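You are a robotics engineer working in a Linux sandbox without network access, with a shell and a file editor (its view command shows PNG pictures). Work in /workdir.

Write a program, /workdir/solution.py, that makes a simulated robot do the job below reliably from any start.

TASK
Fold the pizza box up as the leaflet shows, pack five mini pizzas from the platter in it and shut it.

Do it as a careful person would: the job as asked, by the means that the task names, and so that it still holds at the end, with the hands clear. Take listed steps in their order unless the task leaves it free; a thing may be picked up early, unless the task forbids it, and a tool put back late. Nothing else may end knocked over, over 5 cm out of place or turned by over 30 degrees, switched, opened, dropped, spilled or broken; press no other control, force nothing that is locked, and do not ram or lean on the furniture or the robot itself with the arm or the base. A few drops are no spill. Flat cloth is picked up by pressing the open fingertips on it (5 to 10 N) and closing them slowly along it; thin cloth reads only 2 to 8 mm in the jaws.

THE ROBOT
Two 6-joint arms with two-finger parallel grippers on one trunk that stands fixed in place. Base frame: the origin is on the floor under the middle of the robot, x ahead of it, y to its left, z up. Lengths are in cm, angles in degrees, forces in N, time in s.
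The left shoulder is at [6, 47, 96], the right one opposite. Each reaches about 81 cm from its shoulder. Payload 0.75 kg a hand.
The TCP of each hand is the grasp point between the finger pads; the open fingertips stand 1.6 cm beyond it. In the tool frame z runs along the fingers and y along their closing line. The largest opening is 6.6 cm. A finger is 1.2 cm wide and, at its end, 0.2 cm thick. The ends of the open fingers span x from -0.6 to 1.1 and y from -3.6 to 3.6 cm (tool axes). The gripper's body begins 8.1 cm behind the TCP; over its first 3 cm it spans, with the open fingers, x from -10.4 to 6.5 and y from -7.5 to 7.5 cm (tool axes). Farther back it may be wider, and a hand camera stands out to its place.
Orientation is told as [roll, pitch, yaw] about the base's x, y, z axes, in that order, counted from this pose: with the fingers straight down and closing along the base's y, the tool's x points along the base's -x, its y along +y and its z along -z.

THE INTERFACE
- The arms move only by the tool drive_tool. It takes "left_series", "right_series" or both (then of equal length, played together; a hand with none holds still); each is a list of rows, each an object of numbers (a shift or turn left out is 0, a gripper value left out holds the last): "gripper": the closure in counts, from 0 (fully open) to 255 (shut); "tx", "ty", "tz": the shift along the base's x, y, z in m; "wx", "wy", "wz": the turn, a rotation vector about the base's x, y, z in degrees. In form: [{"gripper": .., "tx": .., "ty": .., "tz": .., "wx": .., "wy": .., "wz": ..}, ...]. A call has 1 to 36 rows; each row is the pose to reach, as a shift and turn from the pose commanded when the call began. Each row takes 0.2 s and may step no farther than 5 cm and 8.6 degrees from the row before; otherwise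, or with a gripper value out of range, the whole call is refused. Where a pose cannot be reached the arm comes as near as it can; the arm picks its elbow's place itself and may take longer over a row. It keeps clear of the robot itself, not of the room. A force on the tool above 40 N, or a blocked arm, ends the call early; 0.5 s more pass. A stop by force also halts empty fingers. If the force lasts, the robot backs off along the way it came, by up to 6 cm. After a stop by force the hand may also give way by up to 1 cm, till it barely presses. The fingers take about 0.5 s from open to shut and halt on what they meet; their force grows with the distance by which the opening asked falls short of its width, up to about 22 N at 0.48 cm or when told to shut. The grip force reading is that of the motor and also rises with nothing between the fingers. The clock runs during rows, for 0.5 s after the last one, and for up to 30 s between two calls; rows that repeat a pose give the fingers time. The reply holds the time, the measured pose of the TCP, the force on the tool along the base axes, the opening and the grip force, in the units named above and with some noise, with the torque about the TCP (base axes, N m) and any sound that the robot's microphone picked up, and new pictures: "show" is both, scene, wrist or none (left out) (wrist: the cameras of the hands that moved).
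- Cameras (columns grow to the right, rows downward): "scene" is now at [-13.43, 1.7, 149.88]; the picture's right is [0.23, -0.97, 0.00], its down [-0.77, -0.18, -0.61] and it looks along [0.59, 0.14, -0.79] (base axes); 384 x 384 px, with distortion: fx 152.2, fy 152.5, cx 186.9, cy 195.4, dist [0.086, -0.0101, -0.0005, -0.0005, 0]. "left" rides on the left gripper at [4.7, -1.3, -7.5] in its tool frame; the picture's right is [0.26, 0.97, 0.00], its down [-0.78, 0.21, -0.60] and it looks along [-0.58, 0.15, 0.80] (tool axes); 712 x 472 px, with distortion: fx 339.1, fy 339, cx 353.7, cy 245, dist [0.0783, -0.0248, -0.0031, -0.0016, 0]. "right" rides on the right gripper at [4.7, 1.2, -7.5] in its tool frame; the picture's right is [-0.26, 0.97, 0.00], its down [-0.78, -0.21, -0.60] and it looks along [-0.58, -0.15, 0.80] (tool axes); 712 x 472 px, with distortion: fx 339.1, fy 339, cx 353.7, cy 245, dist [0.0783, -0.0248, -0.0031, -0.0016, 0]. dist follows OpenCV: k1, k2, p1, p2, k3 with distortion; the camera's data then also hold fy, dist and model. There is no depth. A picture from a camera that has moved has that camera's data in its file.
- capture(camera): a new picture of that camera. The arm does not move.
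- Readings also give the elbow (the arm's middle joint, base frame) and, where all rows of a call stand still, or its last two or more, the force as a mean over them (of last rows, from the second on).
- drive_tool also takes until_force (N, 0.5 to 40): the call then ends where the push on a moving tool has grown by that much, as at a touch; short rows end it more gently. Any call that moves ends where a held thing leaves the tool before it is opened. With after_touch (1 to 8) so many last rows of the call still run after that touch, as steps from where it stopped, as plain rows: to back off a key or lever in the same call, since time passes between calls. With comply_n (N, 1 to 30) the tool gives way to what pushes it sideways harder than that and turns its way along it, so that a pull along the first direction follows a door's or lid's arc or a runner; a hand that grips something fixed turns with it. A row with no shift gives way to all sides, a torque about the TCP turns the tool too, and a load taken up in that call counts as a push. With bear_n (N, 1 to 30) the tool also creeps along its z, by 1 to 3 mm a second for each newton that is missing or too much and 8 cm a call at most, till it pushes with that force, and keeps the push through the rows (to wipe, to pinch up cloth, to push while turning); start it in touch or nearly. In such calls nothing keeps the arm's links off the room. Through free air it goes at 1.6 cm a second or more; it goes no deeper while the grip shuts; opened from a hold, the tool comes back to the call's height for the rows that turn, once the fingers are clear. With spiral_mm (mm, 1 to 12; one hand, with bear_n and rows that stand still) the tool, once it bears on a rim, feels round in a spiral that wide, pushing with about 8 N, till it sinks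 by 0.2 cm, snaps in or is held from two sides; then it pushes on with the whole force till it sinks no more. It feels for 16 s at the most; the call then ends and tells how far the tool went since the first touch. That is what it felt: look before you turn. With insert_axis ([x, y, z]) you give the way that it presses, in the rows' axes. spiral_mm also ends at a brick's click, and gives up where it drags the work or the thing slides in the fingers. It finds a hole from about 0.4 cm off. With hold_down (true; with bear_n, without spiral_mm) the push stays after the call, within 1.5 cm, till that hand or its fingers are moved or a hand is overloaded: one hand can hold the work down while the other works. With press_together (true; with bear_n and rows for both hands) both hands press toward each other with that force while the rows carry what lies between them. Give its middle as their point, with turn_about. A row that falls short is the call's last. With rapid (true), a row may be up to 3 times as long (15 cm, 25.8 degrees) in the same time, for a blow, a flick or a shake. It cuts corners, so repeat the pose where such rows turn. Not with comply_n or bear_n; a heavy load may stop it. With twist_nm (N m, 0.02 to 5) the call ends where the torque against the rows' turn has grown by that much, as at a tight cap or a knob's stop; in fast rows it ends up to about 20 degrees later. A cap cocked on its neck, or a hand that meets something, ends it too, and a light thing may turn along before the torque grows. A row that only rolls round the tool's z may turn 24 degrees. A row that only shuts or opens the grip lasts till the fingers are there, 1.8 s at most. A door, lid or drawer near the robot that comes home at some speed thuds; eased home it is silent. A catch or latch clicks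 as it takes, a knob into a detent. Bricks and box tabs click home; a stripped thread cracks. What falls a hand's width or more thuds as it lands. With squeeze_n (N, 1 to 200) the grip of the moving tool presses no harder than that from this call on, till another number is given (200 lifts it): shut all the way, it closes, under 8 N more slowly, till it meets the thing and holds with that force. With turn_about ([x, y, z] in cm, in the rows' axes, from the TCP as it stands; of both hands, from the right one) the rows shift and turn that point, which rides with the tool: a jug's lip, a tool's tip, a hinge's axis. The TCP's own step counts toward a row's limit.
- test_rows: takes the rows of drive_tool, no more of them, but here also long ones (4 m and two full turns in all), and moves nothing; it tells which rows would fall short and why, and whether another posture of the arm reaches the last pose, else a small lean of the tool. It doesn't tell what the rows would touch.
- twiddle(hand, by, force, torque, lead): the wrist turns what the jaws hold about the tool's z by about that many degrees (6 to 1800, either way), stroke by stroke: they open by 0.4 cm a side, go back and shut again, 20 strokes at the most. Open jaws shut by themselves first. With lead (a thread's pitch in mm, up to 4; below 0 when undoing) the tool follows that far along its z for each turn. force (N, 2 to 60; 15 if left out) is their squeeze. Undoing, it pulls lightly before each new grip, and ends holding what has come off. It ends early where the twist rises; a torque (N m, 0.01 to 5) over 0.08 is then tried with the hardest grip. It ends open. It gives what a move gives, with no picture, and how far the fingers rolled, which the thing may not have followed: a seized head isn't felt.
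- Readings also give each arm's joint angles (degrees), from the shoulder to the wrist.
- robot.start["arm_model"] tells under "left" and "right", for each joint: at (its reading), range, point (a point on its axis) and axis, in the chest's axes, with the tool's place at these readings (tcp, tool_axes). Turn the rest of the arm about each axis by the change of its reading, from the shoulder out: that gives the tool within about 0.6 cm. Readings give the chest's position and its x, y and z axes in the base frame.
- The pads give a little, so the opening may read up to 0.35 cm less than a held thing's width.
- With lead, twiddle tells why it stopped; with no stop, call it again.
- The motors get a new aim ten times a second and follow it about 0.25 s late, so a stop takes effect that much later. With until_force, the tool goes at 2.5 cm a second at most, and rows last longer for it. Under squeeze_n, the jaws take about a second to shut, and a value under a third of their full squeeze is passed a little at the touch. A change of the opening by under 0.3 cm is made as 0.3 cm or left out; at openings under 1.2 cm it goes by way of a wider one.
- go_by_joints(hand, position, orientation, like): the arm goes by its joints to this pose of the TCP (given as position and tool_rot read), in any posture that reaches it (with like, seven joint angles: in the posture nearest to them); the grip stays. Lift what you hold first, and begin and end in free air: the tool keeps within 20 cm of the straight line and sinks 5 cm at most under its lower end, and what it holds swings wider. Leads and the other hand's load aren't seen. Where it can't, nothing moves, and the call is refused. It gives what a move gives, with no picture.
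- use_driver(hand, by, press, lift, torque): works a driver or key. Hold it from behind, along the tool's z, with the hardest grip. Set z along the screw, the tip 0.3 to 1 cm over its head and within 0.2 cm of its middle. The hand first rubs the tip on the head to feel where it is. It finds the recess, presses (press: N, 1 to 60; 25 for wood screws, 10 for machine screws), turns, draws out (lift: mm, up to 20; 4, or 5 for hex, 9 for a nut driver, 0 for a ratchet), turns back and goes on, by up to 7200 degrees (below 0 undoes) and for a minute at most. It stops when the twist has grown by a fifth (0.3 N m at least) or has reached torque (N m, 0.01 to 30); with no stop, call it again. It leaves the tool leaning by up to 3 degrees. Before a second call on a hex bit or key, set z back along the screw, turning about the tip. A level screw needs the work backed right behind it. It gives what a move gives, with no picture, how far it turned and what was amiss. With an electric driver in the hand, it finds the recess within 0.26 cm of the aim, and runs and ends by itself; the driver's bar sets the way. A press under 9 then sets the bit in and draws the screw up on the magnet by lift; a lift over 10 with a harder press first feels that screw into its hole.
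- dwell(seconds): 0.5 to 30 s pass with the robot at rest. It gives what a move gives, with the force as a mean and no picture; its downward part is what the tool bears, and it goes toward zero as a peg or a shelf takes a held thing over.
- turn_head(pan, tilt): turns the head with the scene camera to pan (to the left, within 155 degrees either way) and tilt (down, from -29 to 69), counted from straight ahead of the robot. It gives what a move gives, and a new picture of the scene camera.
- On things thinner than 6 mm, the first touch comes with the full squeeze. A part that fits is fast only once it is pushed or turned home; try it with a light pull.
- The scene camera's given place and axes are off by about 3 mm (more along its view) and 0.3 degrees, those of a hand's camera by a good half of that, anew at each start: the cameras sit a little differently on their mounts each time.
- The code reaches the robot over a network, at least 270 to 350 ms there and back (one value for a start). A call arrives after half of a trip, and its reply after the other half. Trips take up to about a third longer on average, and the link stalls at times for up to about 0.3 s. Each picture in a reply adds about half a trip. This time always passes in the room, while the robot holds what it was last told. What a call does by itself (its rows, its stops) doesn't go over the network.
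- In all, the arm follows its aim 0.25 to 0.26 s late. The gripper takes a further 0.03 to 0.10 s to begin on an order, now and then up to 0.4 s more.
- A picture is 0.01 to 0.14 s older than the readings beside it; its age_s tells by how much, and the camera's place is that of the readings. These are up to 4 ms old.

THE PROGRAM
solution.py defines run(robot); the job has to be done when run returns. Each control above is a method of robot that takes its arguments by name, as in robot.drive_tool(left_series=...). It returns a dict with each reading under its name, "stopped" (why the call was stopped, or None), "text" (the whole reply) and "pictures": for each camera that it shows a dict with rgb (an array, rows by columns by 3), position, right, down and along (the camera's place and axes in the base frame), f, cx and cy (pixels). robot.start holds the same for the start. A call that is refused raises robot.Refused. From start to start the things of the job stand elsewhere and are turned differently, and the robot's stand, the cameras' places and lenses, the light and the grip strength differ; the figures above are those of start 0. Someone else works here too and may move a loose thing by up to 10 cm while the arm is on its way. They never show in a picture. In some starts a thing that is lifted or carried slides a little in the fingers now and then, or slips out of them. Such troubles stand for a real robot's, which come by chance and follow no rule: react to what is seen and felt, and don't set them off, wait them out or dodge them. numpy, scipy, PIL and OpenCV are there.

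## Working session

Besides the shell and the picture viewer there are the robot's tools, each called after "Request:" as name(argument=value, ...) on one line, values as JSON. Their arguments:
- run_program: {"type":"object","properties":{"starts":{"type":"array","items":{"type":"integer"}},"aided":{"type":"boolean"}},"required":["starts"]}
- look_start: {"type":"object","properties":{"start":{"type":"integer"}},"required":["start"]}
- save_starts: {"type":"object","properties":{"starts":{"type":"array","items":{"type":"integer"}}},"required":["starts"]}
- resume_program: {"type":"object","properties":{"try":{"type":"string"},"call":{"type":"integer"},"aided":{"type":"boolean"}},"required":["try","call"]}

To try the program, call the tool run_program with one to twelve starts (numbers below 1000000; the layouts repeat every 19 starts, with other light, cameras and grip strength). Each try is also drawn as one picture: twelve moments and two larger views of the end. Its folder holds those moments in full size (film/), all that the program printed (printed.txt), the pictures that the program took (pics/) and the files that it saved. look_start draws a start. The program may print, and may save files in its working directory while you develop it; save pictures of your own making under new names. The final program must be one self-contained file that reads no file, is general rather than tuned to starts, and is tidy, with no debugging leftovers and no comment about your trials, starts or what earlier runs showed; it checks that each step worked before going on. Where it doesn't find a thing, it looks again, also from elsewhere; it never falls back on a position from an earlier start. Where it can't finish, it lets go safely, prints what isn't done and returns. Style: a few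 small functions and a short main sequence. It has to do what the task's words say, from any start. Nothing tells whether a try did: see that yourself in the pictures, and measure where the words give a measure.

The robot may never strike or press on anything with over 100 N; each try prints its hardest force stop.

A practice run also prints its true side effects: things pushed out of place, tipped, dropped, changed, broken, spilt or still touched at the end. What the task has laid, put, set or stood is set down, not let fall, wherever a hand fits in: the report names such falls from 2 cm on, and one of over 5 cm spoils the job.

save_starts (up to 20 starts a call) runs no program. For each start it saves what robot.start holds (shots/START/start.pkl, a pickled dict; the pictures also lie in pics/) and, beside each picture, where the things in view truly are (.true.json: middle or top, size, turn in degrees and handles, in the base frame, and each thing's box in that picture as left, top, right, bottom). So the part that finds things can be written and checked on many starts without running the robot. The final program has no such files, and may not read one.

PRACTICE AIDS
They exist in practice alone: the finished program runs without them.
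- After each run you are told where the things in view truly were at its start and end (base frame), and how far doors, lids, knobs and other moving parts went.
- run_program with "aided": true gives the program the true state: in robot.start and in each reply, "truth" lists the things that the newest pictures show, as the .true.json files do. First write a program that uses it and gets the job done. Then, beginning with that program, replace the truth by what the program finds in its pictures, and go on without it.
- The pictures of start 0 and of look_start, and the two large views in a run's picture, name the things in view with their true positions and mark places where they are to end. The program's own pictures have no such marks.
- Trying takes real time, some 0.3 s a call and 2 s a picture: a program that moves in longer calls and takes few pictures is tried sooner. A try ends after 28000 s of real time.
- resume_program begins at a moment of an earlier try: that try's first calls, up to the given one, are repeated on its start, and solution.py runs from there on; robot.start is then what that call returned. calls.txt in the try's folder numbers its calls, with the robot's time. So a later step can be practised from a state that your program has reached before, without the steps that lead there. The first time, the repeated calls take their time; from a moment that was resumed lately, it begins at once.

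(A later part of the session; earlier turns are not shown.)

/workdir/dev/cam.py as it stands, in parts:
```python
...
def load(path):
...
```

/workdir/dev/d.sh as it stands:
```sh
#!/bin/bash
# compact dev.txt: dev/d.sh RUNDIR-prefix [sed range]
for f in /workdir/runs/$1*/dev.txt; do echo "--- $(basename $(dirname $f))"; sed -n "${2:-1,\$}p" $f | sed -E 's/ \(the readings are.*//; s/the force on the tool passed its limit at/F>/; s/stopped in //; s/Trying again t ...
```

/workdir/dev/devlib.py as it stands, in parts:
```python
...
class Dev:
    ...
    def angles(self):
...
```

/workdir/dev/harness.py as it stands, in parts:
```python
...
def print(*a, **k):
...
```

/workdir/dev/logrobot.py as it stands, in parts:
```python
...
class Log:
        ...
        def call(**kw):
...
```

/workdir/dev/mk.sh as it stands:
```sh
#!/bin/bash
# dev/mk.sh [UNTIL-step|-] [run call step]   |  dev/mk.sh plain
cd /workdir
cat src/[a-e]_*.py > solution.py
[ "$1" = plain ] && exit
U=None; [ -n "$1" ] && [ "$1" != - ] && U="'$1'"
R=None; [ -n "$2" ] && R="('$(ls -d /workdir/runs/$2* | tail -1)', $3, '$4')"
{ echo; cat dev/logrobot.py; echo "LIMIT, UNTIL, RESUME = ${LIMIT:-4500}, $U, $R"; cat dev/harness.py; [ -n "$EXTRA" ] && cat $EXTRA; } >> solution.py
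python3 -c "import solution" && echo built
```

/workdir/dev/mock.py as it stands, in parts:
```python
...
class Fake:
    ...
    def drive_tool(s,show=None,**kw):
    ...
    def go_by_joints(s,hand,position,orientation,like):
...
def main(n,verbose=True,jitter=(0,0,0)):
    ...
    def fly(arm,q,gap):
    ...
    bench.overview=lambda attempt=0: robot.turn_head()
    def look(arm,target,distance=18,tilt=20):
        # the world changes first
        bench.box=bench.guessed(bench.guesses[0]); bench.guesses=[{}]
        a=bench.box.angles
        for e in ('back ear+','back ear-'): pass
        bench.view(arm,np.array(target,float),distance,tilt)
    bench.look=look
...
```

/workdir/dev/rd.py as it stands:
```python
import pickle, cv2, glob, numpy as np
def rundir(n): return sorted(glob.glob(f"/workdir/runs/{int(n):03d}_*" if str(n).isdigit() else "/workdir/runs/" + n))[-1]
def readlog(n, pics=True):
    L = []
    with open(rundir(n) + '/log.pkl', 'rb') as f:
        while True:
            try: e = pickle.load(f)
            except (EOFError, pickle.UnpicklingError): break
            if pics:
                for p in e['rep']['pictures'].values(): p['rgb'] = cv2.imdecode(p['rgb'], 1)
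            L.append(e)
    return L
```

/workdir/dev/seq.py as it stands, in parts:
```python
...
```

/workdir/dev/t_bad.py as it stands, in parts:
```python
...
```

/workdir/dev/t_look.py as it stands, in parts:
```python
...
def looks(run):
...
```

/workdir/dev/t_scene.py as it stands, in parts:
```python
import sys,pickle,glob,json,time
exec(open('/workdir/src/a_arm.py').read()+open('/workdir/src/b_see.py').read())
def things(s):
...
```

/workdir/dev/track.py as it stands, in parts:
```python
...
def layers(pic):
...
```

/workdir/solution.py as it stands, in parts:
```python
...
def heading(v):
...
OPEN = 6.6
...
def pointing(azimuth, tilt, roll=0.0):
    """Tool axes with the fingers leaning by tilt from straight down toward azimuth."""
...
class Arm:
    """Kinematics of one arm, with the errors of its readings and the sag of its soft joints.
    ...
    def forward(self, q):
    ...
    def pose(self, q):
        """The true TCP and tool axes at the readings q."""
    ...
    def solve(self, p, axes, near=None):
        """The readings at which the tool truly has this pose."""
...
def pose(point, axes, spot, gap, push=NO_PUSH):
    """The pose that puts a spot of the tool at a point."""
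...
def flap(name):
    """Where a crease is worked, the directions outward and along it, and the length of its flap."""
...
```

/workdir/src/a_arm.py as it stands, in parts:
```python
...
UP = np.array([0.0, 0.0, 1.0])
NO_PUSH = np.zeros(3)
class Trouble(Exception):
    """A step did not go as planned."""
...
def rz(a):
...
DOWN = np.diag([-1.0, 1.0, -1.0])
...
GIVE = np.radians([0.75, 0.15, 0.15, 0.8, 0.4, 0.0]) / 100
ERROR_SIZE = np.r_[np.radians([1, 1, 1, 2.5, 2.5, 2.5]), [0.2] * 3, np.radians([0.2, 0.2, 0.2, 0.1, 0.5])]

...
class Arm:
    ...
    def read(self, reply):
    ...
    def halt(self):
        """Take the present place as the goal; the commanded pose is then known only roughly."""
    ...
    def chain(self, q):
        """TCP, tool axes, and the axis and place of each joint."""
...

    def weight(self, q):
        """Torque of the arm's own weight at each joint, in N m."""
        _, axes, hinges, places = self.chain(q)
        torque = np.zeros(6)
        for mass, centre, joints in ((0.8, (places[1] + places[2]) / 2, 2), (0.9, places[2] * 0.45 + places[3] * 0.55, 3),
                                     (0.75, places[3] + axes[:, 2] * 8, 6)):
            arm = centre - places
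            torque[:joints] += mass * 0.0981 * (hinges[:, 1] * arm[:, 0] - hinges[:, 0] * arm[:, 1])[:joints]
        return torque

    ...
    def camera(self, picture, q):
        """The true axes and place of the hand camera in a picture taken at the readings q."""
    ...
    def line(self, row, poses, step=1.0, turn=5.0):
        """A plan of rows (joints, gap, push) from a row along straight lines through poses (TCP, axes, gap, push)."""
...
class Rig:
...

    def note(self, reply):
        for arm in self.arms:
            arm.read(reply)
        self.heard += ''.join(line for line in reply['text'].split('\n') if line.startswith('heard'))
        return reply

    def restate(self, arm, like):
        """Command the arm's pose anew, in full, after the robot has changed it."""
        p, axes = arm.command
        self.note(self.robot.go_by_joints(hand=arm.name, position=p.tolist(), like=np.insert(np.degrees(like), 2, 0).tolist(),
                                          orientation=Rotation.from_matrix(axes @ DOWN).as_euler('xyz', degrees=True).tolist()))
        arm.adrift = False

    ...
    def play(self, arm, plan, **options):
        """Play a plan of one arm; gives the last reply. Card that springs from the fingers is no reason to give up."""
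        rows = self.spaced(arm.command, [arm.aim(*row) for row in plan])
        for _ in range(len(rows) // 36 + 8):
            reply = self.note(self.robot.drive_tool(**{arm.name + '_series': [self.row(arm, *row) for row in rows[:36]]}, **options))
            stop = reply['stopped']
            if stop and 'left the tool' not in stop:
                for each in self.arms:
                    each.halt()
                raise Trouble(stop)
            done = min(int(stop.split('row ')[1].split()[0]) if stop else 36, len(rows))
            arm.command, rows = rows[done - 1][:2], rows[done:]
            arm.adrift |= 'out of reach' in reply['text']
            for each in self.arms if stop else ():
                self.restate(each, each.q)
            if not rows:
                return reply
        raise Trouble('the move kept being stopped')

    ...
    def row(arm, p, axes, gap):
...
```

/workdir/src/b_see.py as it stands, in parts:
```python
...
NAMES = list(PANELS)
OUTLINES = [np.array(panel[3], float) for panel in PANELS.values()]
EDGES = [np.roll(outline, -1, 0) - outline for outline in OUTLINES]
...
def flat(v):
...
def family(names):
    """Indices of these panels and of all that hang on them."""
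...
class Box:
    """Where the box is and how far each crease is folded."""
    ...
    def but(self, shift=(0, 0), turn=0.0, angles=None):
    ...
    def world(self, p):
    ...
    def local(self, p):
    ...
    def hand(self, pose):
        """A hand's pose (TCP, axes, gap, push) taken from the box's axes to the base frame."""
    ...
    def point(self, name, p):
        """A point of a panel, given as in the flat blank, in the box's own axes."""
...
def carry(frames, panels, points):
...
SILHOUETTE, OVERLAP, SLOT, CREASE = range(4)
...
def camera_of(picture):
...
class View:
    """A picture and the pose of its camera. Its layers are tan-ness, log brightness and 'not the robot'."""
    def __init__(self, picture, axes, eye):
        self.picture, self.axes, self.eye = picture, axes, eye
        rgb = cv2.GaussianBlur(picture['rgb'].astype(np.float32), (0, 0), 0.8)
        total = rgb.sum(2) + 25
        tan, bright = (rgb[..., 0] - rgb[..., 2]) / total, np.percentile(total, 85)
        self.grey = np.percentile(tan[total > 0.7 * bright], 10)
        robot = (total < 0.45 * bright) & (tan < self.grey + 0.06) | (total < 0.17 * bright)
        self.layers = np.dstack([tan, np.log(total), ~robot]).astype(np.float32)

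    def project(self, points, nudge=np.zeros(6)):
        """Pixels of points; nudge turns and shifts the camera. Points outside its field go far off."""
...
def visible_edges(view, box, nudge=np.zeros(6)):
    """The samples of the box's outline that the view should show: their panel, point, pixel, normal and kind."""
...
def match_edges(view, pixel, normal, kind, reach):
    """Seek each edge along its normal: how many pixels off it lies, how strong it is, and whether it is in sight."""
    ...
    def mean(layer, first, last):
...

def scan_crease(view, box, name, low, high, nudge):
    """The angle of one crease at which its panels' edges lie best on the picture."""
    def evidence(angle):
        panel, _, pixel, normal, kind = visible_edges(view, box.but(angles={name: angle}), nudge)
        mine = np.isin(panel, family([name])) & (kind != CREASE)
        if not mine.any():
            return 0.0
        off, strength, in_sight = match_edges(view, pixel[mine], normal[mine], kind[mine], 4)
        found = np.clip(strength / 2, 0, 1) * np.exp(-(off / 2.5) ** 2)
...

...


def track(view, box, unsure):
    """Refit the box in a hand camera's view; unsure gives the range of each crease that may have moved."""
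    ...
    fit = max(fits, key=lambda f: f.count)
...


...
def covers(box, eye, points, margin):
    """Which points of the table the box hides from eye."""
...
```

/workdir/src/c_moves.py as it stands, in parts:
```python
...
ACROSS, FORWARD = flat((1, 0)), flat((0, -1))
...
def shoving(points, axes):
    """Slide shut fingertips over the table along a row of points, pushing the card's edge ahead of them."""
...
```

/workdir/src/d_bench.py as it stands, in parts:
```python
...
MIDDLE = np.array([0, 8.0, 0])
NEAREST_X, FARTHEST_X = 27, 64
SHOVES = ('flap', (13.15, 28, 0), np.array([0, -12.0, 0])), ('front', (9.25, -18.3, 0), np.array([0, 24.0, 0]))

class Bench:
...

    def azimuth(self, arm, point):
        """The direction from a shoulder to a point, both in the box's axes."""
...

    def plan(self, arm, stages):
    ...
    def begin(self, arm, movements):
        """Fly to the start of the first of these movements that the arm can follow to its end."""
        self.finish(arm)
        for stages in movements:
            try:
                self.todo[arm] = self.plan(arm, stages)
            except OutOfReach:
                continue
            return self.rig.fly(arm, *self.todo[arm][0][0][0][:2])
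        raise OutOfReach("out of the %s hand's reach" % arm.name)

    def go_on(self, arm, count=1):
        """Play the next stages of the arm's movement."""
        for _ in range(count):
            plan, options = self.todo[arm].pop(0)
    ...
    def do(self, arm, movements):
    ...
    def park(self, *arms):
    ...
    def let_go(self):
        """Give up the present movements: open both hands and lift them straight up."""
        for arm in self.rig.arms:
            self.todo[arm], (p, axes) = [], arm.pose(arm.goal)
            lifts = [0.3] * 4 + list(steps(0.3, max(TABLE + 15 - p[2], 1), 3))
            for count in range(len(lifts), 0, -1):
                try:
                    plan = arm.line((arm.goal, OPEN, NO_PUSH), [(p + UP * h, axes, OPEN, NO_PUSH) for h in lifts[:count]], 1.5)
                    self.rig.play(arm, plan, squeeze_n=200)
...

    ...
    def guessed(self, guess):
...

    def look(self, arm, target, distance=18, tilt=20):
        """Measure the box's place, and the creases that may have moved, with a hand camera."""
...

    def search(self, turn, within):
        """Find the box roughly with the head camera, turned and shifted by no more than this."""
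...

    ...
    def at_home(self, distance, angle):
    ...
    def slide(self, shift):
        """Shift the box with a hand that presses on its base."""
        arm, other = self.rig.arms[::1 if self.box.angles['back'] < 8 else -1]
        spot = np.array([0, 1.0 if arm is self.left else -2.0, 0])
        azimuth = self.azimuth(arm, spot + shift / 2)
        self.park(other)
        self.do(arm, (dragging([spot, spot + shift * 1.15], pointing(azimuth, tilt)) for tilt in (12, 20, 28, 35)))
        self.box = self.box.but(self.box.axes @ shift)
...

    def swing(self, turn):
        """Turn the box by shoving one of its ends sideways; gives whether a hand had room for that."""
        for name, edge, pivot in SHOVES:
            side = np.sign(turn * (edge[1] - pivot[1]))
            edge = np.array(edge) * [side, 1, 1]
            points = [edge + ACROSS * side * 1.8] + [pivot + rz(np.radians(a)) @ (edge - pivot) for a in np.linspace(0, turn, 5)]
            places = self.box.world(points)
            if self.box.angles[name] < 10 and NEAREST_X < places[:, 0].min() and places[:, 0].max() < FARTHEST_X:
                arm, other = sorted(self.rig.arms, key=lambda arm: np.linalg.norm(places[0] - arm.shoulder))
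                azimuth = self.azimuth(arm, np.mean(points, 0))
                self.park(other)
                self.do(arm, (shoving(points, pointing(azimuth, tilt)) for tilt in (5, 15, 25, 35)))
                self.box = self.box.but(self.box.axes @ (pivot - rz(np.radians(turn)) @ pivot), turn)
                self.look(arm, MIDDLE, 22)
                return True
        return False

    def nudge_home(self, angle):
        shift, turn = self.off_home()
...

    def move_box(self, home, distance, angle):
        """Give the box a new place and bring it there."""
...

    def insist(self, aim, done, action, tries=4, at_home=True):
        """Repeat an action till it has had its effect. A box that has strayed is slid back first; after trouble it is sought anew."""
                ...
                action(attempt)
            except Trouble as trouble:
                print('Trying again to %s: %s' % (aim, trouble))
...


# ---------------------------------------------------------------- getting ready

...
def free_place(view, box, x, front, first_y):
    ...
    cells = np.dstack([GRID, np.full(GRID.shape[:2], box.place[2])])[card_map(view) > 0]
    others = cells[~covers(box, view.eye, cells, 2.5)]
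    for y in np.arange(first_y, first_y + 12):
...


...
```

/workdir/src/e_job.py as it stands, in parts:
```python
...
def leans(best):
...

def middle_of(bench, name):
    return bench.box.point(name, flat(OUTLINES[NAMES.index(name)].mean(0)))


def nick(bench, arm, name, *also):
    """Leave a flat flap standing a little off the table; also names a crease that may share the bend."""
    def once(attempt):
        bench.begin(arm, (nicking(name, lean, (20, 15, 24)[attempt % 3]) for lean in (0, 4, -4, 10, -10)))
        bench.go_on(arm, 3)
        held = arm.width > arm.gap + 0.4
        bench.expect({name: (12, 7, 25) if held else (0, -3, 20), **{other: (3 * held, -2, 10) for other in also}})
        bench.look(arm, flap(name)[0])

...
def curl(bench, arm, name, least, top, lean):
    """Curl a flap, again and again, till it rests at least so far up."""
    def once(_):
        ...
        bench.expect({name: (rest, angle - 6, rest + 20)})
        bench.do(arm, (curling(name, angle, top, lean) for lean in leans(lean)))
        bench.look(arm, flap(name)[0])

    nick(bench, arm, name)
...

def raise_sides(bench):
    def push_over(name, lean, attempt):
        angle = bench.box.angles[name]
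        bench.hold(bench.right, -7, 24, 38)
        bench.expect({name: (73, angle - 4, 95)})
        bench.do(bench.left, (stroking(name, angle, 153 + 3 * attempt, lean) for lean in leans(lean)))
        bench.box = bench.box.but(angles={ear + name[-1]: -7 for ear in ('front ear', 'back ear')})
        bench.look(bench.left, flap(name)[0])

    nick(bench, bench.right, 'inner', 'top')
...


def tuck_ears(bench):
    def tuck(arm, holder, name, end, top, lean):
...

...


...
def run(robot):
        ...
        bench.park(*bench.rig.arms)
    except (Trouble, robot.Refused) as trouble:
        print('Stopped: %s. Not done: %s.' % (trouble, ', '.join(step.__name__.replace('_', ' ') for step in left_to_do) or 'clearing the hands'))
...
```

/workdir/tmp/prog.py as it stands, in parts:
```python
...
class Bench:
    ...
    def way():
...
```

View /workdir/tmp/o.png

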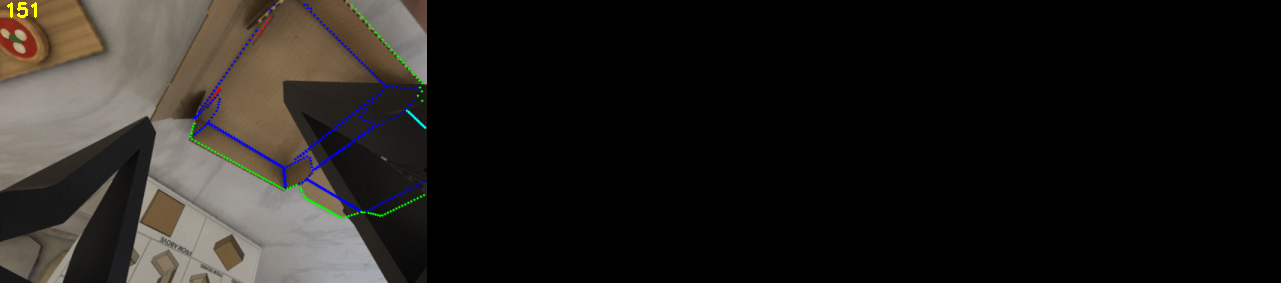

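```bash
cd /workdir/dev; cat newlib.py | head -40; cat > t_jump.py <<'E'
"""t_jump.py RUNPREFIX: pizzas on the platter that changed place"""
from newlib import *
import glob,os
for d in sorted(glob.glob('/workdir/runs/%s*'%sys.argv[1])):
    L=readlog(os.path.basename(d)); known=[]; out=[]; plat=None
    for e in L:
        for t in e['rep'].get('truth') or []:
            c=np.array(t['centre'])
            if t['name']=='platter':
                if plat is not None and np.linalg.norm(c-plat)>0.5: out.append('#%d platter %s'%(e['n'],c-plat))
                plat=c
            if t['name']=='mini pizza' and c[2]<76.2 and c[1]<-14 and all(np.linalg.norm(c-k)>0.8 for k in known):
                known.append(c)
                if len(known)>5: out.append('#%d pizza at %s'%(e['n'],c))
    print(os.path.basename(d),len(known),out)
E
python3 t_jump.py 059
```

```text
import sys,pickle,glob,json,time
sys.path.insert(0,'/workdir/dev')
for _f in ('a_arm','b_see'): exec(compile(open('/workdir/src/%s.py'%_f).read(),_f,'exec'))
from rd import readlog, rundir
np.set_printoptions(precision=2,suppress=True,linewidth=200)
SHORT = {'left side': 'side-', 'right side': 'side+', 'left front ear': 'front ear-', 'right front ear': 'front ear+', 'left back ear': 'back ear-', 'right back ear': 'back ear+',
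         'front wall': 'front', 'wall top': 'top', 'inner wall': 'inner', 'back wall': 'back', 'lid': 'lid', 'lid flap': 'flap', 'left lid wing': 'wing-', 'right lid wing': 'wing+'}
def tangles(r): return {SHORT[t['name'][10:]]: t['now'] for t in r.get('truth') or [] if t['name'][10:] in SHORT}
def tbox(r):
    for t in r.get('truth') or []:
        if t['name']=='pizza box': return np.array([*t['centre'][:2],t['yaw']])
def draw(view,box,nudge=np.zeros(6)):
    im=np.ascontiguousarray(view.picture['rgb'][...,::-1]).copy()
    panel,pt,pix,n,kind=visible_edges(view,box,nudge)
    for p,k in zip(pix,kind): cv2.circle(im,(int(round(p[0]*4)),int(round(p[1]*4))),6,[(0,255,0),(255,0,0),(0,0,255),(255,255,0)][k],-1,cv2.LINE_AA,2)
    return imTraceback (most recent call last):
  File "/workdir/dev/t_jump.py", line 8, in <module>
    c=np.array(t['centre'])
               ~^^^^^^^^^^
KeyError: 'centre'
```

```bash
cd /workdir; dev/d.sh 059_start4 | sed -n '/tuck_ears/,/roll_front/p;/== pack/,$p' | cut -c1-150 | head -60
```

```text
== tuck_ears at #121
#127 tuck (40.6 6.8 9) -.07 .18 .2 [71 .51] | fe+ -7/-1 be+ 89/92
#133 tuck (40.6 6.7 9) -.05 .10 .4 [71 .35] | be- 93/91 fe+ -7/-1
#146 tuck (40.9 6.6 10) .08 .04 .6 [80 .16][101 .52] | fe- 75/74
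RETRY tuck the front ear+: out of the right hand's reach
  #147 row 2 (left hand): F> 40 N
#154 search (39.0 6.0 10) .00 -.50 .6  | fe- 75/73
#158 tuck_ears (39.1 6.7 10) .05 .16 .5 [96 .22][111 .51] | side- 75/62 side+ 70/66 fe+ -0/?
#167 slide (42.3 5.9 11) -.03 .15 .7 [88 .23][105 .53] | side- 75/62 side+ 70/66
RETRY tuck the front ear+: out of the right hand's reach
#174 search (41.0 5.0 11) .20 -.50 .7  | 
#178 tuck_ears (40.9 5.6 11) .06 .11 .9 [92 .23][114 .57] | side- 75/58 side+ 69/63 fe+ -2/?
RETRY tuck the front ear+: out of the right hand's reach
#185 search (39.5 5.0 11) -.30 -.40 -.1  | fe+ -2/?
#189 tuck_ears (39.7 5.5 11) -.06 .09 .2 [97 .27][96 .53] | side- 75/58 side+ 69/61 fe+ -3/?
#198 slide (42.5 5.9 12) -.06 .13 .5 [71 .19][97 .59] | side- 75/58 side+ 69/61
#208 swing (37.4 5.4 0) .65 -.04 1.0 [106 .35][118 .30][99 .35] | side- 75/58 side+ 69/61
RETRY slide the box into place: the box is not where it was
#212 search (36.5 5.5 0) -.20 .10 1.0  | 
#216 move_box (36.7 5.5 -0) -.00 .12 .6 [95 .26][120 .76] | side- 75/58
#225 slide (41.0 5.5 1) .06 .15 .4 [74 .31][112 .74] | side- 75/58 side+ 68/61
#234 tuck (41.1 5.3 1) .05 .04 .3 [52 .60] | side- 75/58 fe+ 87/87
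== raise_front at #234
#242 push_over (41.0 5.3 1) .03 -.04 -.0 [98 .30][66 .74] | front 0/-0 top 3/? side- 75/58
#250 push_over (41.2 5.3 1) .17 -.04 .1 [102 .27][62 .71] | front 47/50 top 8/? side- 75/60
== roll_front at #250
== pack at #393
#399 slide (41.0 .0 -3) -.02 .22 .6 [110 .79] | top 82/88 inner 99/91
#401 pizzas_in_box (41.1 -.1 -3) .08 .08 .8 [107 .42] | top 82/88 inner 99/91
#414 pizzas_in_box (41.1 -.1 -3) .12 .06 .8 [107 .41] | top 82/88 inner 99/91
#425 pizzas_in_box (41.1 -.1 -3) .10 .10 .8 [104 .38] | top 82/88 inner 99/91
#436 pizzas_in_box (41.1 -.1 -3) .14 .08 .9 [107 .40] | top 82/88 inner 99/91
#447 pizzas_in_box (41.2 -.1 -3) .17 .10 .9 [110 .43] | top 82/88 inner 99/91
#458 pizzas_in_box (41.2 -.1 -3) .17 .12 .8 [111 .44] | top 82/88 inner 99/91
RETRY pack all the pizzas: no more pizzas to be seen
#470 search (41.0 -.5 -3) .00 -.30 .8  | top 82/88 inner 99/91
#472 pack (41.1 -.1 -3) .08 .08 .7 [65 .41] | 
#475 pizzas_in_box (41.2 -.1 -3) .16 .12 .8 [106 .41] | top 82/88 inner 99/91
== shut at #475
#486 once (41.3 -.1 -3) .32 .15 .7 [58 .67][63 .29][66 .30][55 .61][38 .05][38 .09] | top 82/88 inner 99/91 back 89/? lid 69/66
#501 once (41.2 -.6 -4) .14 .13 .4 [85 .71][60 .12][48 .62] | top 82/88 inner 99/91 back 93/? lid 87/94
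END [41.1 -.7 -4. ] top 88 fe- 90 be- 89 front 89 inner 91 flap 86 back 88 be+ 90
```

```bash
cd /workdir/dev; sed -i "s/c=np.array(t\['centre'\])/c=np.array(t.get('centre',[0,0,0]))/" t_jump.py; python3 t_jump.py 059
cat > mk_bench.py <<'E'
"""mk_bench.py RUN[:BASE]...: gather first views of looks with unsure creases into tmp/looks_*.pkl"""
from t_look import *
for arg in sys.argv[1:]:
    run,_,base=arg.partition(':'); os.environ['BASE']=base or '0'; out=[]; known={}
    for n,view,box,guesses,ta,tb in looks(run):
        known.update(ta)
        unsure={k for g in guesses for k in g}
        fix={k:v for k,v in known.items() if k not in unsure and abs(box.angles[k]-v)>8 and k in ta}
        out.append((run,n,view.picture,view.axes,view.eye,(box.place,box.yaw,{**box.angles,**fix}),guesses,ta,tb))
    pickle.dump(out,open('/workdir/tmp/looks_%s.pkl'%run,'wb')); print(run,len(out))
E
python3 mk_bench.py 059_start2 059_start3 059_start4 059_start5 059_start8 059_start13 059_start14 059_start16 051_start6 051_start13; ls -la ../tmp/looks_* | awk '{s+=$5} END {print s/1e6}'; df -h /workdir | tail -1
```

```text
059_start13 5 []
059_start14 5 []
059_start16 5 []
059_start2 5 []
059_start3 5 []
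059_start4 6 ['#403 pizza at [ 37.7 -30.6  76. ]']
059_start5 5 []
059_start8 5 []
059_start2 60
059_start3 32
059_start4 79
059_start5 16
059_start8 50
059_start13 17
059_start14 54
059_start16 39
051_start6 26
051_start13 33
409.802
/dev/vda        252G  3.2G   79G   4% /
```

```bash
cd /workdir; cp src/b_see.py tmp/b_see_old.py; python3 - <<'E'
import re
s=open('src/b_see.py').read()
old=s[s.index("def scan_crease("):s.index("def track(")]
new='''def cover(view, box, nudge):
    """The pixels of card that the box covers in a view, less the pixels of other things."""
    frames, mask = box.frames(), np.zeros(view.card.shape, np.uint8)
    for i, outline in enumerate(OUTLINES):
        rim = (outline[:, None] + EDGES[i][:, None] * np.linspace(0, 0.9, 10)[:, None]).reshape(-1, 2)
        pixels = view.project(carry(frames, [i] * len(rim), np.c_[rim, np.zeros(len(rim))]), nudge)
        cv2.fillPoly(mask, [np.round(pixels.clip(-9999, 9999) * 16).astype(np.int32)], 1, shift=4)
    return view.card[mask > 0].sum()


def scan_crease(view, box, name, low, high, nudge):
    """The angle of one crease at which its panels lie best on the picture."""
    def evidence(angle):
        trial = box.but(angles={name: angle})
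        panel, _, pixel, normal, kind = visible_edges(view, trial, nudge)
        mine = np.isin(panel, family([name])) & (kind != CREASE)
        score = cover(view, trial, nudge) / 260 - ((angle - box.angles[name]) / 30) ** 2
        if mine.any():
            off, strength, in_sight = match_edges(view, pixel[mine], normal[mine], kind[mine], 4)
            found = np.clip(strength / 2, 0, 1) * np.exp(-(off / 2.5) ** 2)
            score += (np.where(kind[mine] == SILHOUETTE, found - 0.4, 0.6 * found - 0.2) * in_sight).sum()
        return score

    return max(np.arange(low, high + 0.1, 2.0), key=evidence)


'''
s=s.replace(old,new)
s=s.replace("""        self.layers = np.dstack([tan, np.log(total), ~robot]).astype(np.float32)
""","""        self.layers = np.dstack([tan, np.log(total), ~robot]).astype(np.float32)
        self.card = np.clip((tan - self.grey - 0.07) / 0.03, -1, 1) * ~robot
""")
open('src/b_see.py','w').write(s)
E
cat > dev/t_scan.py <<'E'
"""t_scan.py [old]: benchmark of track on logged looks"""
from newlib import *
if 'old' in sys.argv: exec(open('/workdir/tmp/b_see_old.py').read())
from multiprocessing import Pool
import os; cv2.setNumThreads(1)
pat=os.environ.get('PAT','')
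def one(f):
    out=[]
    for run,n,pic,axes,eye,b,guesses,ta,tb in pickle.load(open(f,'rb')):
        if not any(guesses): continue
        view=View(pic,axes,eye); box=Box(*b); t=time.time()
        fits=[track(view,box.but(angles={k:g[k][0] for k in g}),{k:g[k][1:] for k in g}) for g in guesses]
        fit=max(fits,key=lambda f:f.count)
        errs={k:(fit.box.angles[k],ta[k]) for g in guesses for k in g if k in ta and len(g)<5 or k in ta and k in('front','top','inner') and any(k in g for g in guesses)}
        out.append((run,n,fit.good,errs,time.time()-t,fit.count,fit.agreement))
    return out
if __name__=='__main__':
    R=sum(Pool(2).map(one,sorted(glob.glob('/workdir/tmp/looks_%s*'%pat))),[])
    e=np.array([abs(a-b) for r in R if r[2] for a,b in r[3].values()])
    print(len(R),'looks, good',sum(r[2] for r in R),'mean time %.2f'%np.mean([r[4] for r in R]),'errs>4,8,15:',[(e>k).sum() for k in (4,8,15)],'of',len(e))
    print('; '.join('%s#%d %s'%(r[0][2]+'_'+r[0][9:],r[1],' '.join('%s %.0f/%.0f'%(k,a,b) for k,(a,b) in r[3].items() if abs(a-b)>8)) for r in R if r[2] and any(abs(a-b)>8 for a,b in r[3].values())))
E
cd dev; export OMP_NUM_THREADS=1 OPENBLAS_NUM_THREADS=1; time python3 t_scan.py old; time python3 t_scan.py
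```

```text
283 looks, good 208 mean time 0.35 errs>4,8,15: [np.int64(49), np.int64(23), np.int64(17)] of 231
1_13#192 front 77/24 top 50/4 inner 44/2; 1_6#173 top 62/47 inner 30/61; 1_6#205 front 62/13; 1_6#234 top 35/52; 1_6#275 inner 48/87; 9_13#110 side+ 7/70; 9_13#145 front ear+ 87/74; 9_13#151 front 68/49; 9_16#152 side+ 71/8; 9_16#175 back ear+ 83/0; 9_2#142 side+ 5/71; 9_2#219 top 80/92 inner 99/87; 9_4#284 inner 99/91; 9_4#301 wing+ 40/32; 9_5#124 side+ 64/17; 9_5#126 side+ 61/17; 9_5#132 side+ 65/17; 9_5#138 side+ 63/17; 9_8#210 wing+ 40/29
283 looks, good 219 mean time 0.40 errs>4,8,15: [np.int64(52), np.int64(27), np.int64(20)] of 237
1_6#173 top 62/47 inner 30/61; 1_6#234 top 35/52; 1_6#263 front 22/7 top 34/65 inner 38/87; 1_6#265 front 33/7 top 17/65 inner 41/87; 1_6#267 front 32/7 top 16/65 inner 30/87; 1_6#275 inner 48/87; 9_13#110 side+ 7/70; 9_13#116 side+ 2/77; 9_13#145 front ear+ 87/74; 9_16#152 side+ 71/8; 9_2#142 side+ 5/71; 9_2#219 top 80/92 inner 99/87; 9_4#284 inner 99/91; 9_4#301 wing+ 40/32; 9_5#124 side+ 64/17; 9_5#126 side+ 61/17; 9_5#132 side+ 64/17; 9_5#138 side+ 63/17; 9_8#210 wing+ 40/29
real	0m54.364s
user	1m40.708s
sys	0m0.243s

real	1m3.877s
user	1m56.024s
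sys	0m0.287s
```

```bash
cd /workdir; python3 - <<'E'
s=open('src/b_see.py').read()
s=s.replace("((angle - box.angles[name]) / 30) ** 2","((angle - box.angles[name]) / (high - low) * 4) ** 2")
open('src/b_see.py','w').write(s)
E
dev/mk.sh plain; cat > tmp/views.py <<'E'
import sys,pickle; sys.path.insert(0,'/workdir')
from solution import *
S=pickle.load(open('shots/3/start.pkl','rb')); box=Box([41.5,7,74],0)
def masks(arm,target,dist,tilt,swing,name,angs,base):
    az=heading(target-box.local(arm.shoulder))+swing
    p,R,_,_=box.hand(pose(target,pointing(az,tilt),[-2,0,dist],OPEN))
    try: q=arm.solve(p,R)
    except OutOfReach: return None
    pic=S['pictures'][arm.name]; q0=Arm(arm.name,S).q; p0,R0=arm.forward(q0); ax,eye=camera_of(pic)
    v=View(pic,R@R0.T@ax,p+R@R0.T@(eye-p0)); free=v.layers[...,2]>0.5
    out=[]
    for a in angs:
        b=box.but(angles={**base,name:a}); fr=b.frames(); m=np.zeros(free.shape,np.uint8)
        for i,o in enumerate(OUTLINES):
            rim=(o[:,None]+EDGES[i][:,None]*np.linspace(0,0.9,10)[:,None]).reshape(-1,2)
            cv2.fillPoly(m,[np.round(v.project(carry(fr,[i]*len(rim),np.c_[rim,np.zeros(len(rim))])).clip(-9999,9999)).astype(np.int32)],1)
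        out.append((m>0)&free)
    n=len(visible_edges(v,box)[0])
    return np.round(np.degrees(q)),[int((out[i]^out[i+1]).sum()/(angs[i+1]-angs[i])) for i in range(len(angs)-1)],min(int((out[i]^out[j]).sum()) for i in range(len(angs)) for j in range(i+2,len(angs))),n
L=Arm('left',S); angs=[0,8,16,29,42,58,74,90]
for name in ('side+','wing+'):
    t=flap(name)[0]
    for dist,tilt,swing in ((18,20,0),(18,20,-30),(18,20,-50),(18,30,-50),(18,10,-50),(18,20,-70),(18,20,-90),(18,0,-90),(18,0,-130),(18,10,-130)):
        print(name,dist,tilt,swing,masks(L,t,dist,tilt,swing,name,angs,{}))
for name in ('side-','wing-','flap'): print(name,masks(L,flap(name)[0],18,20,0,name,angs,{}))
E
python3 tmp/views.py
```

```text
side+ 18 20 0 (array([ 36.,  17., 101.,  -0.,  43.,  -0.]), [161, 126, 92, 26, 48, 146, 238], 438, 360)
side+ 18 20 -30 (array([ 26.,  21.,  94.,  16.,  51., -49.]), [142, 105, 64, 64, 156, 256, 362], 1007, 357)
side+ 18 20 -50 (array([ 22.,  29.,  82.,  20.,  62., -72.]), [80, 50, 54, 137, 230, 315, 378], 732, 416)
side+ 18 30 -50 (array([ 16.,  27.,  91.,  34.,  56., -88.]), [106, 81, 64, 128, 200, 276, 328], 1296, 404)
side+ 18 10 -50 (array([ 29.,  33.,  69.,   9.,  72., -60.]), [75, 40, 59, 147, 253, 349, 411], 673, 486)
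side+ 18 20 -70 (array([ 21.,  39.,  64.,  21.,  77., -90.]), [25, 62, 120, 205, 292, 355, 194], 570, 475)
side+ 18 20 -90 (array([  21.,   54.,   35.,   19.,   96., -104.]), [87, 130, 203, 285, 370, 306, 7], 1726, 544)
side+ 18 0 -90 (array([ 34.,  47.,  43.,  -0.,  90., -92.]), [21, 61, 130, 230, 341, 423, 265], 585, 735)
side+ 18 0 -130 (array([  35.,   52.,   34.,   -0.,   95., -132.]), [94, 170, 273, 410, 584, 628, 86], 2088, 840)
side+ 18 10 -130 None
wing+ 18 20 0 (array([ 17.,   2., 122.,  -0.,  36.,  -0.]), [114, 105, 75, 35, 25, 79, 153], 364, 280)
wing+ 18 20 -30 (array([  5.,   7., 116.,  19.,  44., -55.]), [98, 68, 55, 18, 51, 107, 169], 678, 416)
wing+ 18 20 -50 (array([  0.,  13., 106.,  23.,  55., -79.]), [80, 64, 37, 42, 87, 146, 191], 677, 583)
wing+ 18 30 -50 (array([ -8.,  14., 113.,  38.,  52., -99.]), [97, 77, 58, 31, 67, 113, 154], 1096, 513)
wing+ 18 10 -50 (array([  8.,  17.,  97.,  10.,  62., -63.]), [67, 37, 20, 55, 110, 173, 226], 533, 618)
wing+ 18 20 -70 (array([ -1.,  22.,  93.,  22.,  67., -97.]), [54, 46, 50, 88, 134, 185, 218], 781, 639)
wing+ 18 20 -90 (array([  -0.,   31.,   77.,   19.,   79., -113.]), [24, 51, 90, 137, 183, 216, 106], 592, 646)
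wing+ 18 0 -90 (array([ 15.,  25.,  82.,  -0.,  73., -92.]), [25, 25, 57, 113, 170, 225, 223], 171, 749)
wing+ 18 0 -130 (array([  16.,   27.,   77.,   -0.,   75., -132.]), [31, 56, 98, 162, 235, 285, 90], 688, 847)
wing+ 18 10 -130 (array([  10.,   38.,   61.,    7.,   88., -138.]), [64, 90, 140, 211, 266, 217, 0], 1220, 817)
side- (array([ 54.,  -4., 129.,  -0.,  35.,  -0.]), [109, 164, 225, 313, 421, 223, 1], 2186, 609)
wing- (array([ 28., -32., 153.,  -0.,  39.,  -0.]), [139, 196, 238, 278, 275, 0, 0], 0, 675)
flap (array([  9., -18., 143.,  -0.,  35.,  -0.]), [22, 30, 71, 128, 192, 239, 208], 281, 281)
```

```bash
cd /workdir; python3 - <<'E'
def sub(f,a,b):
    s=open(f).read(); assert s.count(a)==1,(f,a,s.count(a)); open(f,'w').write(s.replace(a,b))
A,B,C,D,E='src/a_arm.py','src/b_see.py','src/c_moves.py','src/d_bench.py','src/e_job.py'
# hand clearance
sub(A,"""ERROR_SIZE =""","""FINGER_BALLS = (0.15, 1.1, 0.5), (0.4, 0, 0.8), (0.7, -1.6, 1.15), (0.9, -3.6, 1.7), (0.7, -6.0, 2.3)
BODY_BALLS = ([(0, y, -9.5, 2.4) for y in (-5.8, -3, 0, 3, 5.8)] + [(0, 0, z, 3.3) for z in (-12.5, -16, -20)]
              + [(-8.0, 0, -11.3, 3.0), (-4.5, 0, -12.3, 1.6), (5.2, 1.2, -8.3, 1.5), (3, 1.0, -9.5, 1.3)])
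ERROR_SIZE =""")
sub(A,"""    def weight(self, q):""","""    def balls(self, q, gap):
        \"\"\"Balls (x, y, z, radius) that roughly fill the hand and the forearm.\"\"\"
        p, axes, _, places = self.chain(q)
        hand = np.array([(0.3, side * (gap / 2 + y), z, r) for side in (-1, 1) for y, z, r in FINGER_BALLS] + BODY_BALLS) * [1, self.sign, 1, 1]
        return np.vstack([np.c_[p + hand[:, :3] @ axes.T, hand[:, 3]], np.c_[np.linspace(places[3], places[2], 8), np.full(8, 3.0)]])

    def clearance(self, plan, other):
        \"\"\"How near the rows of a plan bring this arm to the other one.\"\"\"
        mine, others = np.vstack([self.balls(q, gap) for q, gap, _ in plan])[:, None], other.balls(other.goal, other.gap)
        return (np.linalg.norm(mine[..., :3] - others[:, :3], axis=-1) - mine[..., 3] - others[:, 3]).min()

    def weight(self, q):""")
sub(A,"""        self.note(self.robot.go_by_joints(hand=arm.name, position=p.tolist(), like=np.insert(np.degrees(like), 2, 0).tolist(),
                                          orientation=Rotation.from_matrix(axes @ DOWN).as_euler('xyz', degrees=True).tolist()))
""","""        self.call(self.robot.go_by_joints, hand=arm.name, position=p.tolist(), like=np.insert(np.degrees(like), 2, 0).tolist(),
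                  orientation=Rotation.from_matrix(axes @ DOWN).as_euler('xyz', degrees=True).tolist())
""")
sub(A,"""    def note(self, reply):
        for arm in self.arms:
""","""    def call(self, control, **arguments):
        try:
            reply = control(**arguments)
        except self.robot.Refused as refusal:
            for arm in self.arms:
                arm.halt()
            raise Trouble(refusal) from None
        for arm in self.arms:
""")
sub(A,"""self.note(self.robot.drive_tool(**{arm.name + '_series': [self.row(arm, *row) for row in rows[:36]]}, **options))""",
 """self.call(self.robot.drive_tool, **{arm.name + '_series': [self.row(arm, *row) for row in rows[:36]]}, **options)""")
sub(D,"""        for stages in movements:
            try:
                self.todo[arm] = self.plan(arm, stages)
            except OutOfReach:
                continue
            return self.rig.fly(arm, *self.todo[arm][0][0][0][:2])
""","""        for stages in movements:
            try:
                plans = self.plan(arm, stages)
            except OutOfReach:
                continue
            first = plans[0][0]
            if arm.clearance(first, self.other(arm)) > 1.3:
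                self.rig.fly(arm, *first[0][:2])
                self.todo[arm] = plans
                return
""")
sub(D,"""    def azimuth(self, arm, point):""","""    def other(self, arm):
        return self.left if arm is self.right else self.right

    def azimuth(self, arm, point):""")
sub(D,'''"""Fly to the start of the first of these movements that the arm can follow to its end."""''','''"""Fly to the start of the first of these movements that the arm can follow to its end, clear of the other arm."""''')
# gentler letting go
sub(D,'''        """Give up the present movements: open both hands and lift them straight up."""
        for arm in self.rig.arms:
            self.todo[arm], (p, axes) = [], arm.pose(arm.goal)
''','''        """Give up the present movements: loosen both grips and lift the hands straight up."""
        for arm in self.rig.arms:
            self.todo[arm], (p, axes) = [], arm.pose(arm.goal)
            gap = min(arm.width + 1.3 * (arm.width > 0.1), OPEN)
''')
sub(D,"plan = arm.line((arm.goal, OPEN, NO_PUSH), [(p + UP * h, axes, OPEN, NO_PUSH) for h in lifts[:count]], 1.5)","plan = arm.line((arm.goal, gap, NO_PUSH), [(p + UP * h, axes, gap, NO_PUSH) for h in lifts[:count]], 1.5)")
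# look
s=open(D).read()
old=s[s.index("    def look(self, arm"):s.index("    def search(")]
sub(D,old,'''    def look(self, arm, target, distance=18, tilt=20, swing=0):
        """Measure the box's place, and the creases that may have moved, with a hand camera. If it fits badly, doubt the other creases too."""
        doubts = {}
        for farther, aside in ((0, 0), (6, -20), (4, 20)):
            view = self.view(arm, np.array(target, float), distance + farther, tilt, swing + aside * arm.sign)
            fit = max((track(view, self.guessed(guess), {**doubts, **{name: angles[1:] for name, angles in guess.items()}})
                       for guess in self.guesses), key=lambda fit: fit.count)
            if fit.good:
                self.box, self.guesses = fit.box, [{}]
                return view
            if farther:
                doubts = {name: (angle - 18, angle + 18) for name, angle in self.box.angles.items() if 20 < angle < 84}
        raise Trouble('the box is not where it was')

''')
# inward shoves only
old=s[s.index("    def swing(self, turn)"):s.index("    def nudge_home(")]
sub(D,old,'''    def swing(self, turn):
        """Turn the box by drawing the far edge of one of its ends nearer; gives whether a hand had room for that."""
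        name, edge, pivot = SHOVES[turn < 0]
        points = [edge + ACROSS * 1.8] + [pivot + rz(np.radians(a)) @ (edge - pivot) for a in np.linspace(0, turn, 5)]
        place = self.box.world(points[0])
        if self.box.angles[name] > 10 or place[0] > FARTHEST_X:
            return False
        arm = min(self.rig.arms, key=lambda arm: np.linalg.norm(place - arm.shoulder))
        self.park(self.other(arm))
        self.do(arm, (shoving(points, pointing(self.azimuth(arm, edge), tilt)) for tilt in (5, 15, 25, 35)))
        self.box = self.box.but(self.box.axes @ (pivot - rz(np.radians(turn)) @ pivot), turn)
        self.look(arm, MIDDLE, 22)
        return True

''')
sub(D,"NEAREST_X, FARTHEST_X = 27, 64","FARTHEST_X = 64.5")
sub(D,"SHOVES = ('flap', (13.15, 28, 0), np.array([0, -12.0, 0])), ('front', (9.25, -18.3, 0), np.array([0, 24.0, 0]))",
      "SHOVES = {False: ('wing+', flat((13.15, 28)), flat((0, -12))), True: ('front', flat((9.25, -18.3)), flat((0, 24)))}")
sub(D,"""        arm, other = self.rig.arms[::1 if self.box.angles['back'] < 8 else -1]
""","""        arm = self.left if self.box.angles['back'] < 8 else self.right
""")
sub(D,"""        self.park(other)
        self.do(arm, (dragging""","""        self.park(self.other(arm))
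        self.do(arm, (dragging""")
old=s[s.index("    def insist("):s.index("# ---------------------------------------------------------------- getting ready")]
sub(D,old,'''    def recover(self):
        """Take the hands away and find the box anew."""
        self.let_go()
        self.search(45, 16)
        self.look(self.left, MIDDLE / 2, 24)
        self.park(self.left)

    def insist(self, aim, done, action, tries=4, at_home=True):
        """Repeat an action till it has had its effect. A box that has strayed is slid back first; after trouble it is sought anew."""
        trouble = None
        for attempt in range(tries):
            try:
                if trouble:
                    self.recover()
                if done():
                    return
                if at_home and not self.at_home(*(1.5, 5) if isinstance(trouble, OutOfReach) else (3, 12)):
                    self.move_box(self.home, 1.2, 5 if self.box.angles['front'] < 10 else 12)
                    self.park(*self.rig.arms)
                trouble = None
                action(attempt)
            except Trouble as new_trouble:
                trouble = new_trouble
                print('Trying again to %s: %s' % (aim, trouble))
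        if trouble or not done():
            raise Trouble('could not ' + aim)


''')
sub(D,"others = cells[~covers(box, view.eye, cells, 2.5)]","others = cells[~covers(box, view.eye, cells, 2.5) & ~covers(Box(box.place, box.yaw), view.eye, cells, 2.5)]")
# job
sub(E,"""def middle_of(bench, name):
    return bench.box.point(name, flat(OUTLINES[NAMES.index(name)].mean(0)))
""",'''def look_at_flap(bench, arm, name):
    """Look from outside or along the crease: seen from inside, a low flap looks just like a high one."""
    bench.look(arm, flap(name)[0], 18, *(30, -45) if name in ('side+', 'wing+', 'flap') else (20, 0))
''')
sub(E,"(20, 15, 24)[attempt % 3]","(13, 20, 15, 24)[attempt % 4]")
sub(E,"""for other in also}})
        bench.look(arm, flap(name)[0])""","""for other in also}})
        look_at_flap(bench, arm, name)""")
sub(E,"""for lean in leans(lean)))
        bench.look(arm, flap(name)[0])
""","""for lean in leans(lean)))
        look_at_flap(bench, arm, name)
""")
s=open(E).read()
old=s[s.index("def raise_sides("):s.index("def tuck_ears(")]
sub(E,old,'''def raise_sides(bench):
    """Fold the sides well past upright, as they spring back. The front's edge is lifted first, while nothing is in the way."""
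    nick(bench, bench.right, 'inner', 'top')
    bench.park(bench.right)
    curl(bench, bench.left, 'side-', 66, 150, 10)
    curl(bench, bench.left, 'side+', 66, 150, 0)


''')
sub(E,"except (Trouble, robot.Refused) as trouble:","except Trouble as trouble:")
E
sed -i 's/def look(arm,target,distance=18,tilt=20):/def look(arm,target,distance=18,tilt=20,swing=0):/; s/bench.view(arm,np.array(target,float),distance,tilt)/bench.view(arm,np.array(target,float),distance,tilt,swing)/' dev/mock.py
cd dev; python3 mock.py 3 9 13 2>&1 | cut -c1-170
```

```text
start 3
        (choice 3) lay_out/take_shots
        (choice 2) lay_out/take_shots
        (choice 3) nudge_home/swing
        (choice 3) one_more/pack_one
        (choice 3) one_more/pack_one
  right fly shut/once                rows  13 hands   8.3 box  -0.3 lid/0          low 11.8 deck 18.1 q5   33..  37 q3> 95 BOX 
3 done calls 330 clock 952 pics 51 
start 9
        (choice 2) nudge_home/swing
        (choice 3) one_more/pack_one
        (choice 3) one_more/pack_one
  right one_more/pack_one            rows   7 hands  59.0 box  24.1 side-/8        low  9.2 deck  1.2 q5   10..  26 q3>156 DECK 
  right one_more/pack_one            rows   6 hands  60.5 box  24.1 side-/8        low  9.2 deck  1.2 q5   10..  10 q3>158 DECK 
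  right fly shut/once                rows  13 hands   8.3 box  -0.3 lid/0          low 11.8 deck 18.1 q5   33..  37 q3> 95 BOX 
9 done calls 347 clock 1009 pics 54 
start 13
        (choice 3) lay_out/take_shots
        (choice 2) lay_out/take_shots
        (choice 3) nudge_home/swing
        (choice 3) one_more/pack_one
        (choice 3) one_more/pack_one
  right fly shut/once                rows  13 hands   8.3 box  -0.3 lid/0          low 11.8 deck 18.6 q5   35..  40 q3> 94 BOX 
13 done calls 337 clock 978 pics 52 
```

```bash
cd /workdir
cat > dev/sum.sh <<'E'
#!/bin/bash
cd /workdir; for d in runs/$1*; do echo -n "${d##*start}: "; grep -E "^== (raise_sides|roll|shut)|Trying|Stopped|Traceback|not in" $d/dev.txt | sed 's/== //; s/Trying again to /RETRY /; s/the force on the tool passed its limit at/F>/; s/(the readings.*//; s/stopped in //; s/ at #/#/; s/Not done.*//' | cut -c1-110 | tr '\n' ';'; echo; done
E
chmod +x dev/sum.sh; LIMIT=5400 dev/mk.sh -
```

```text
built
```

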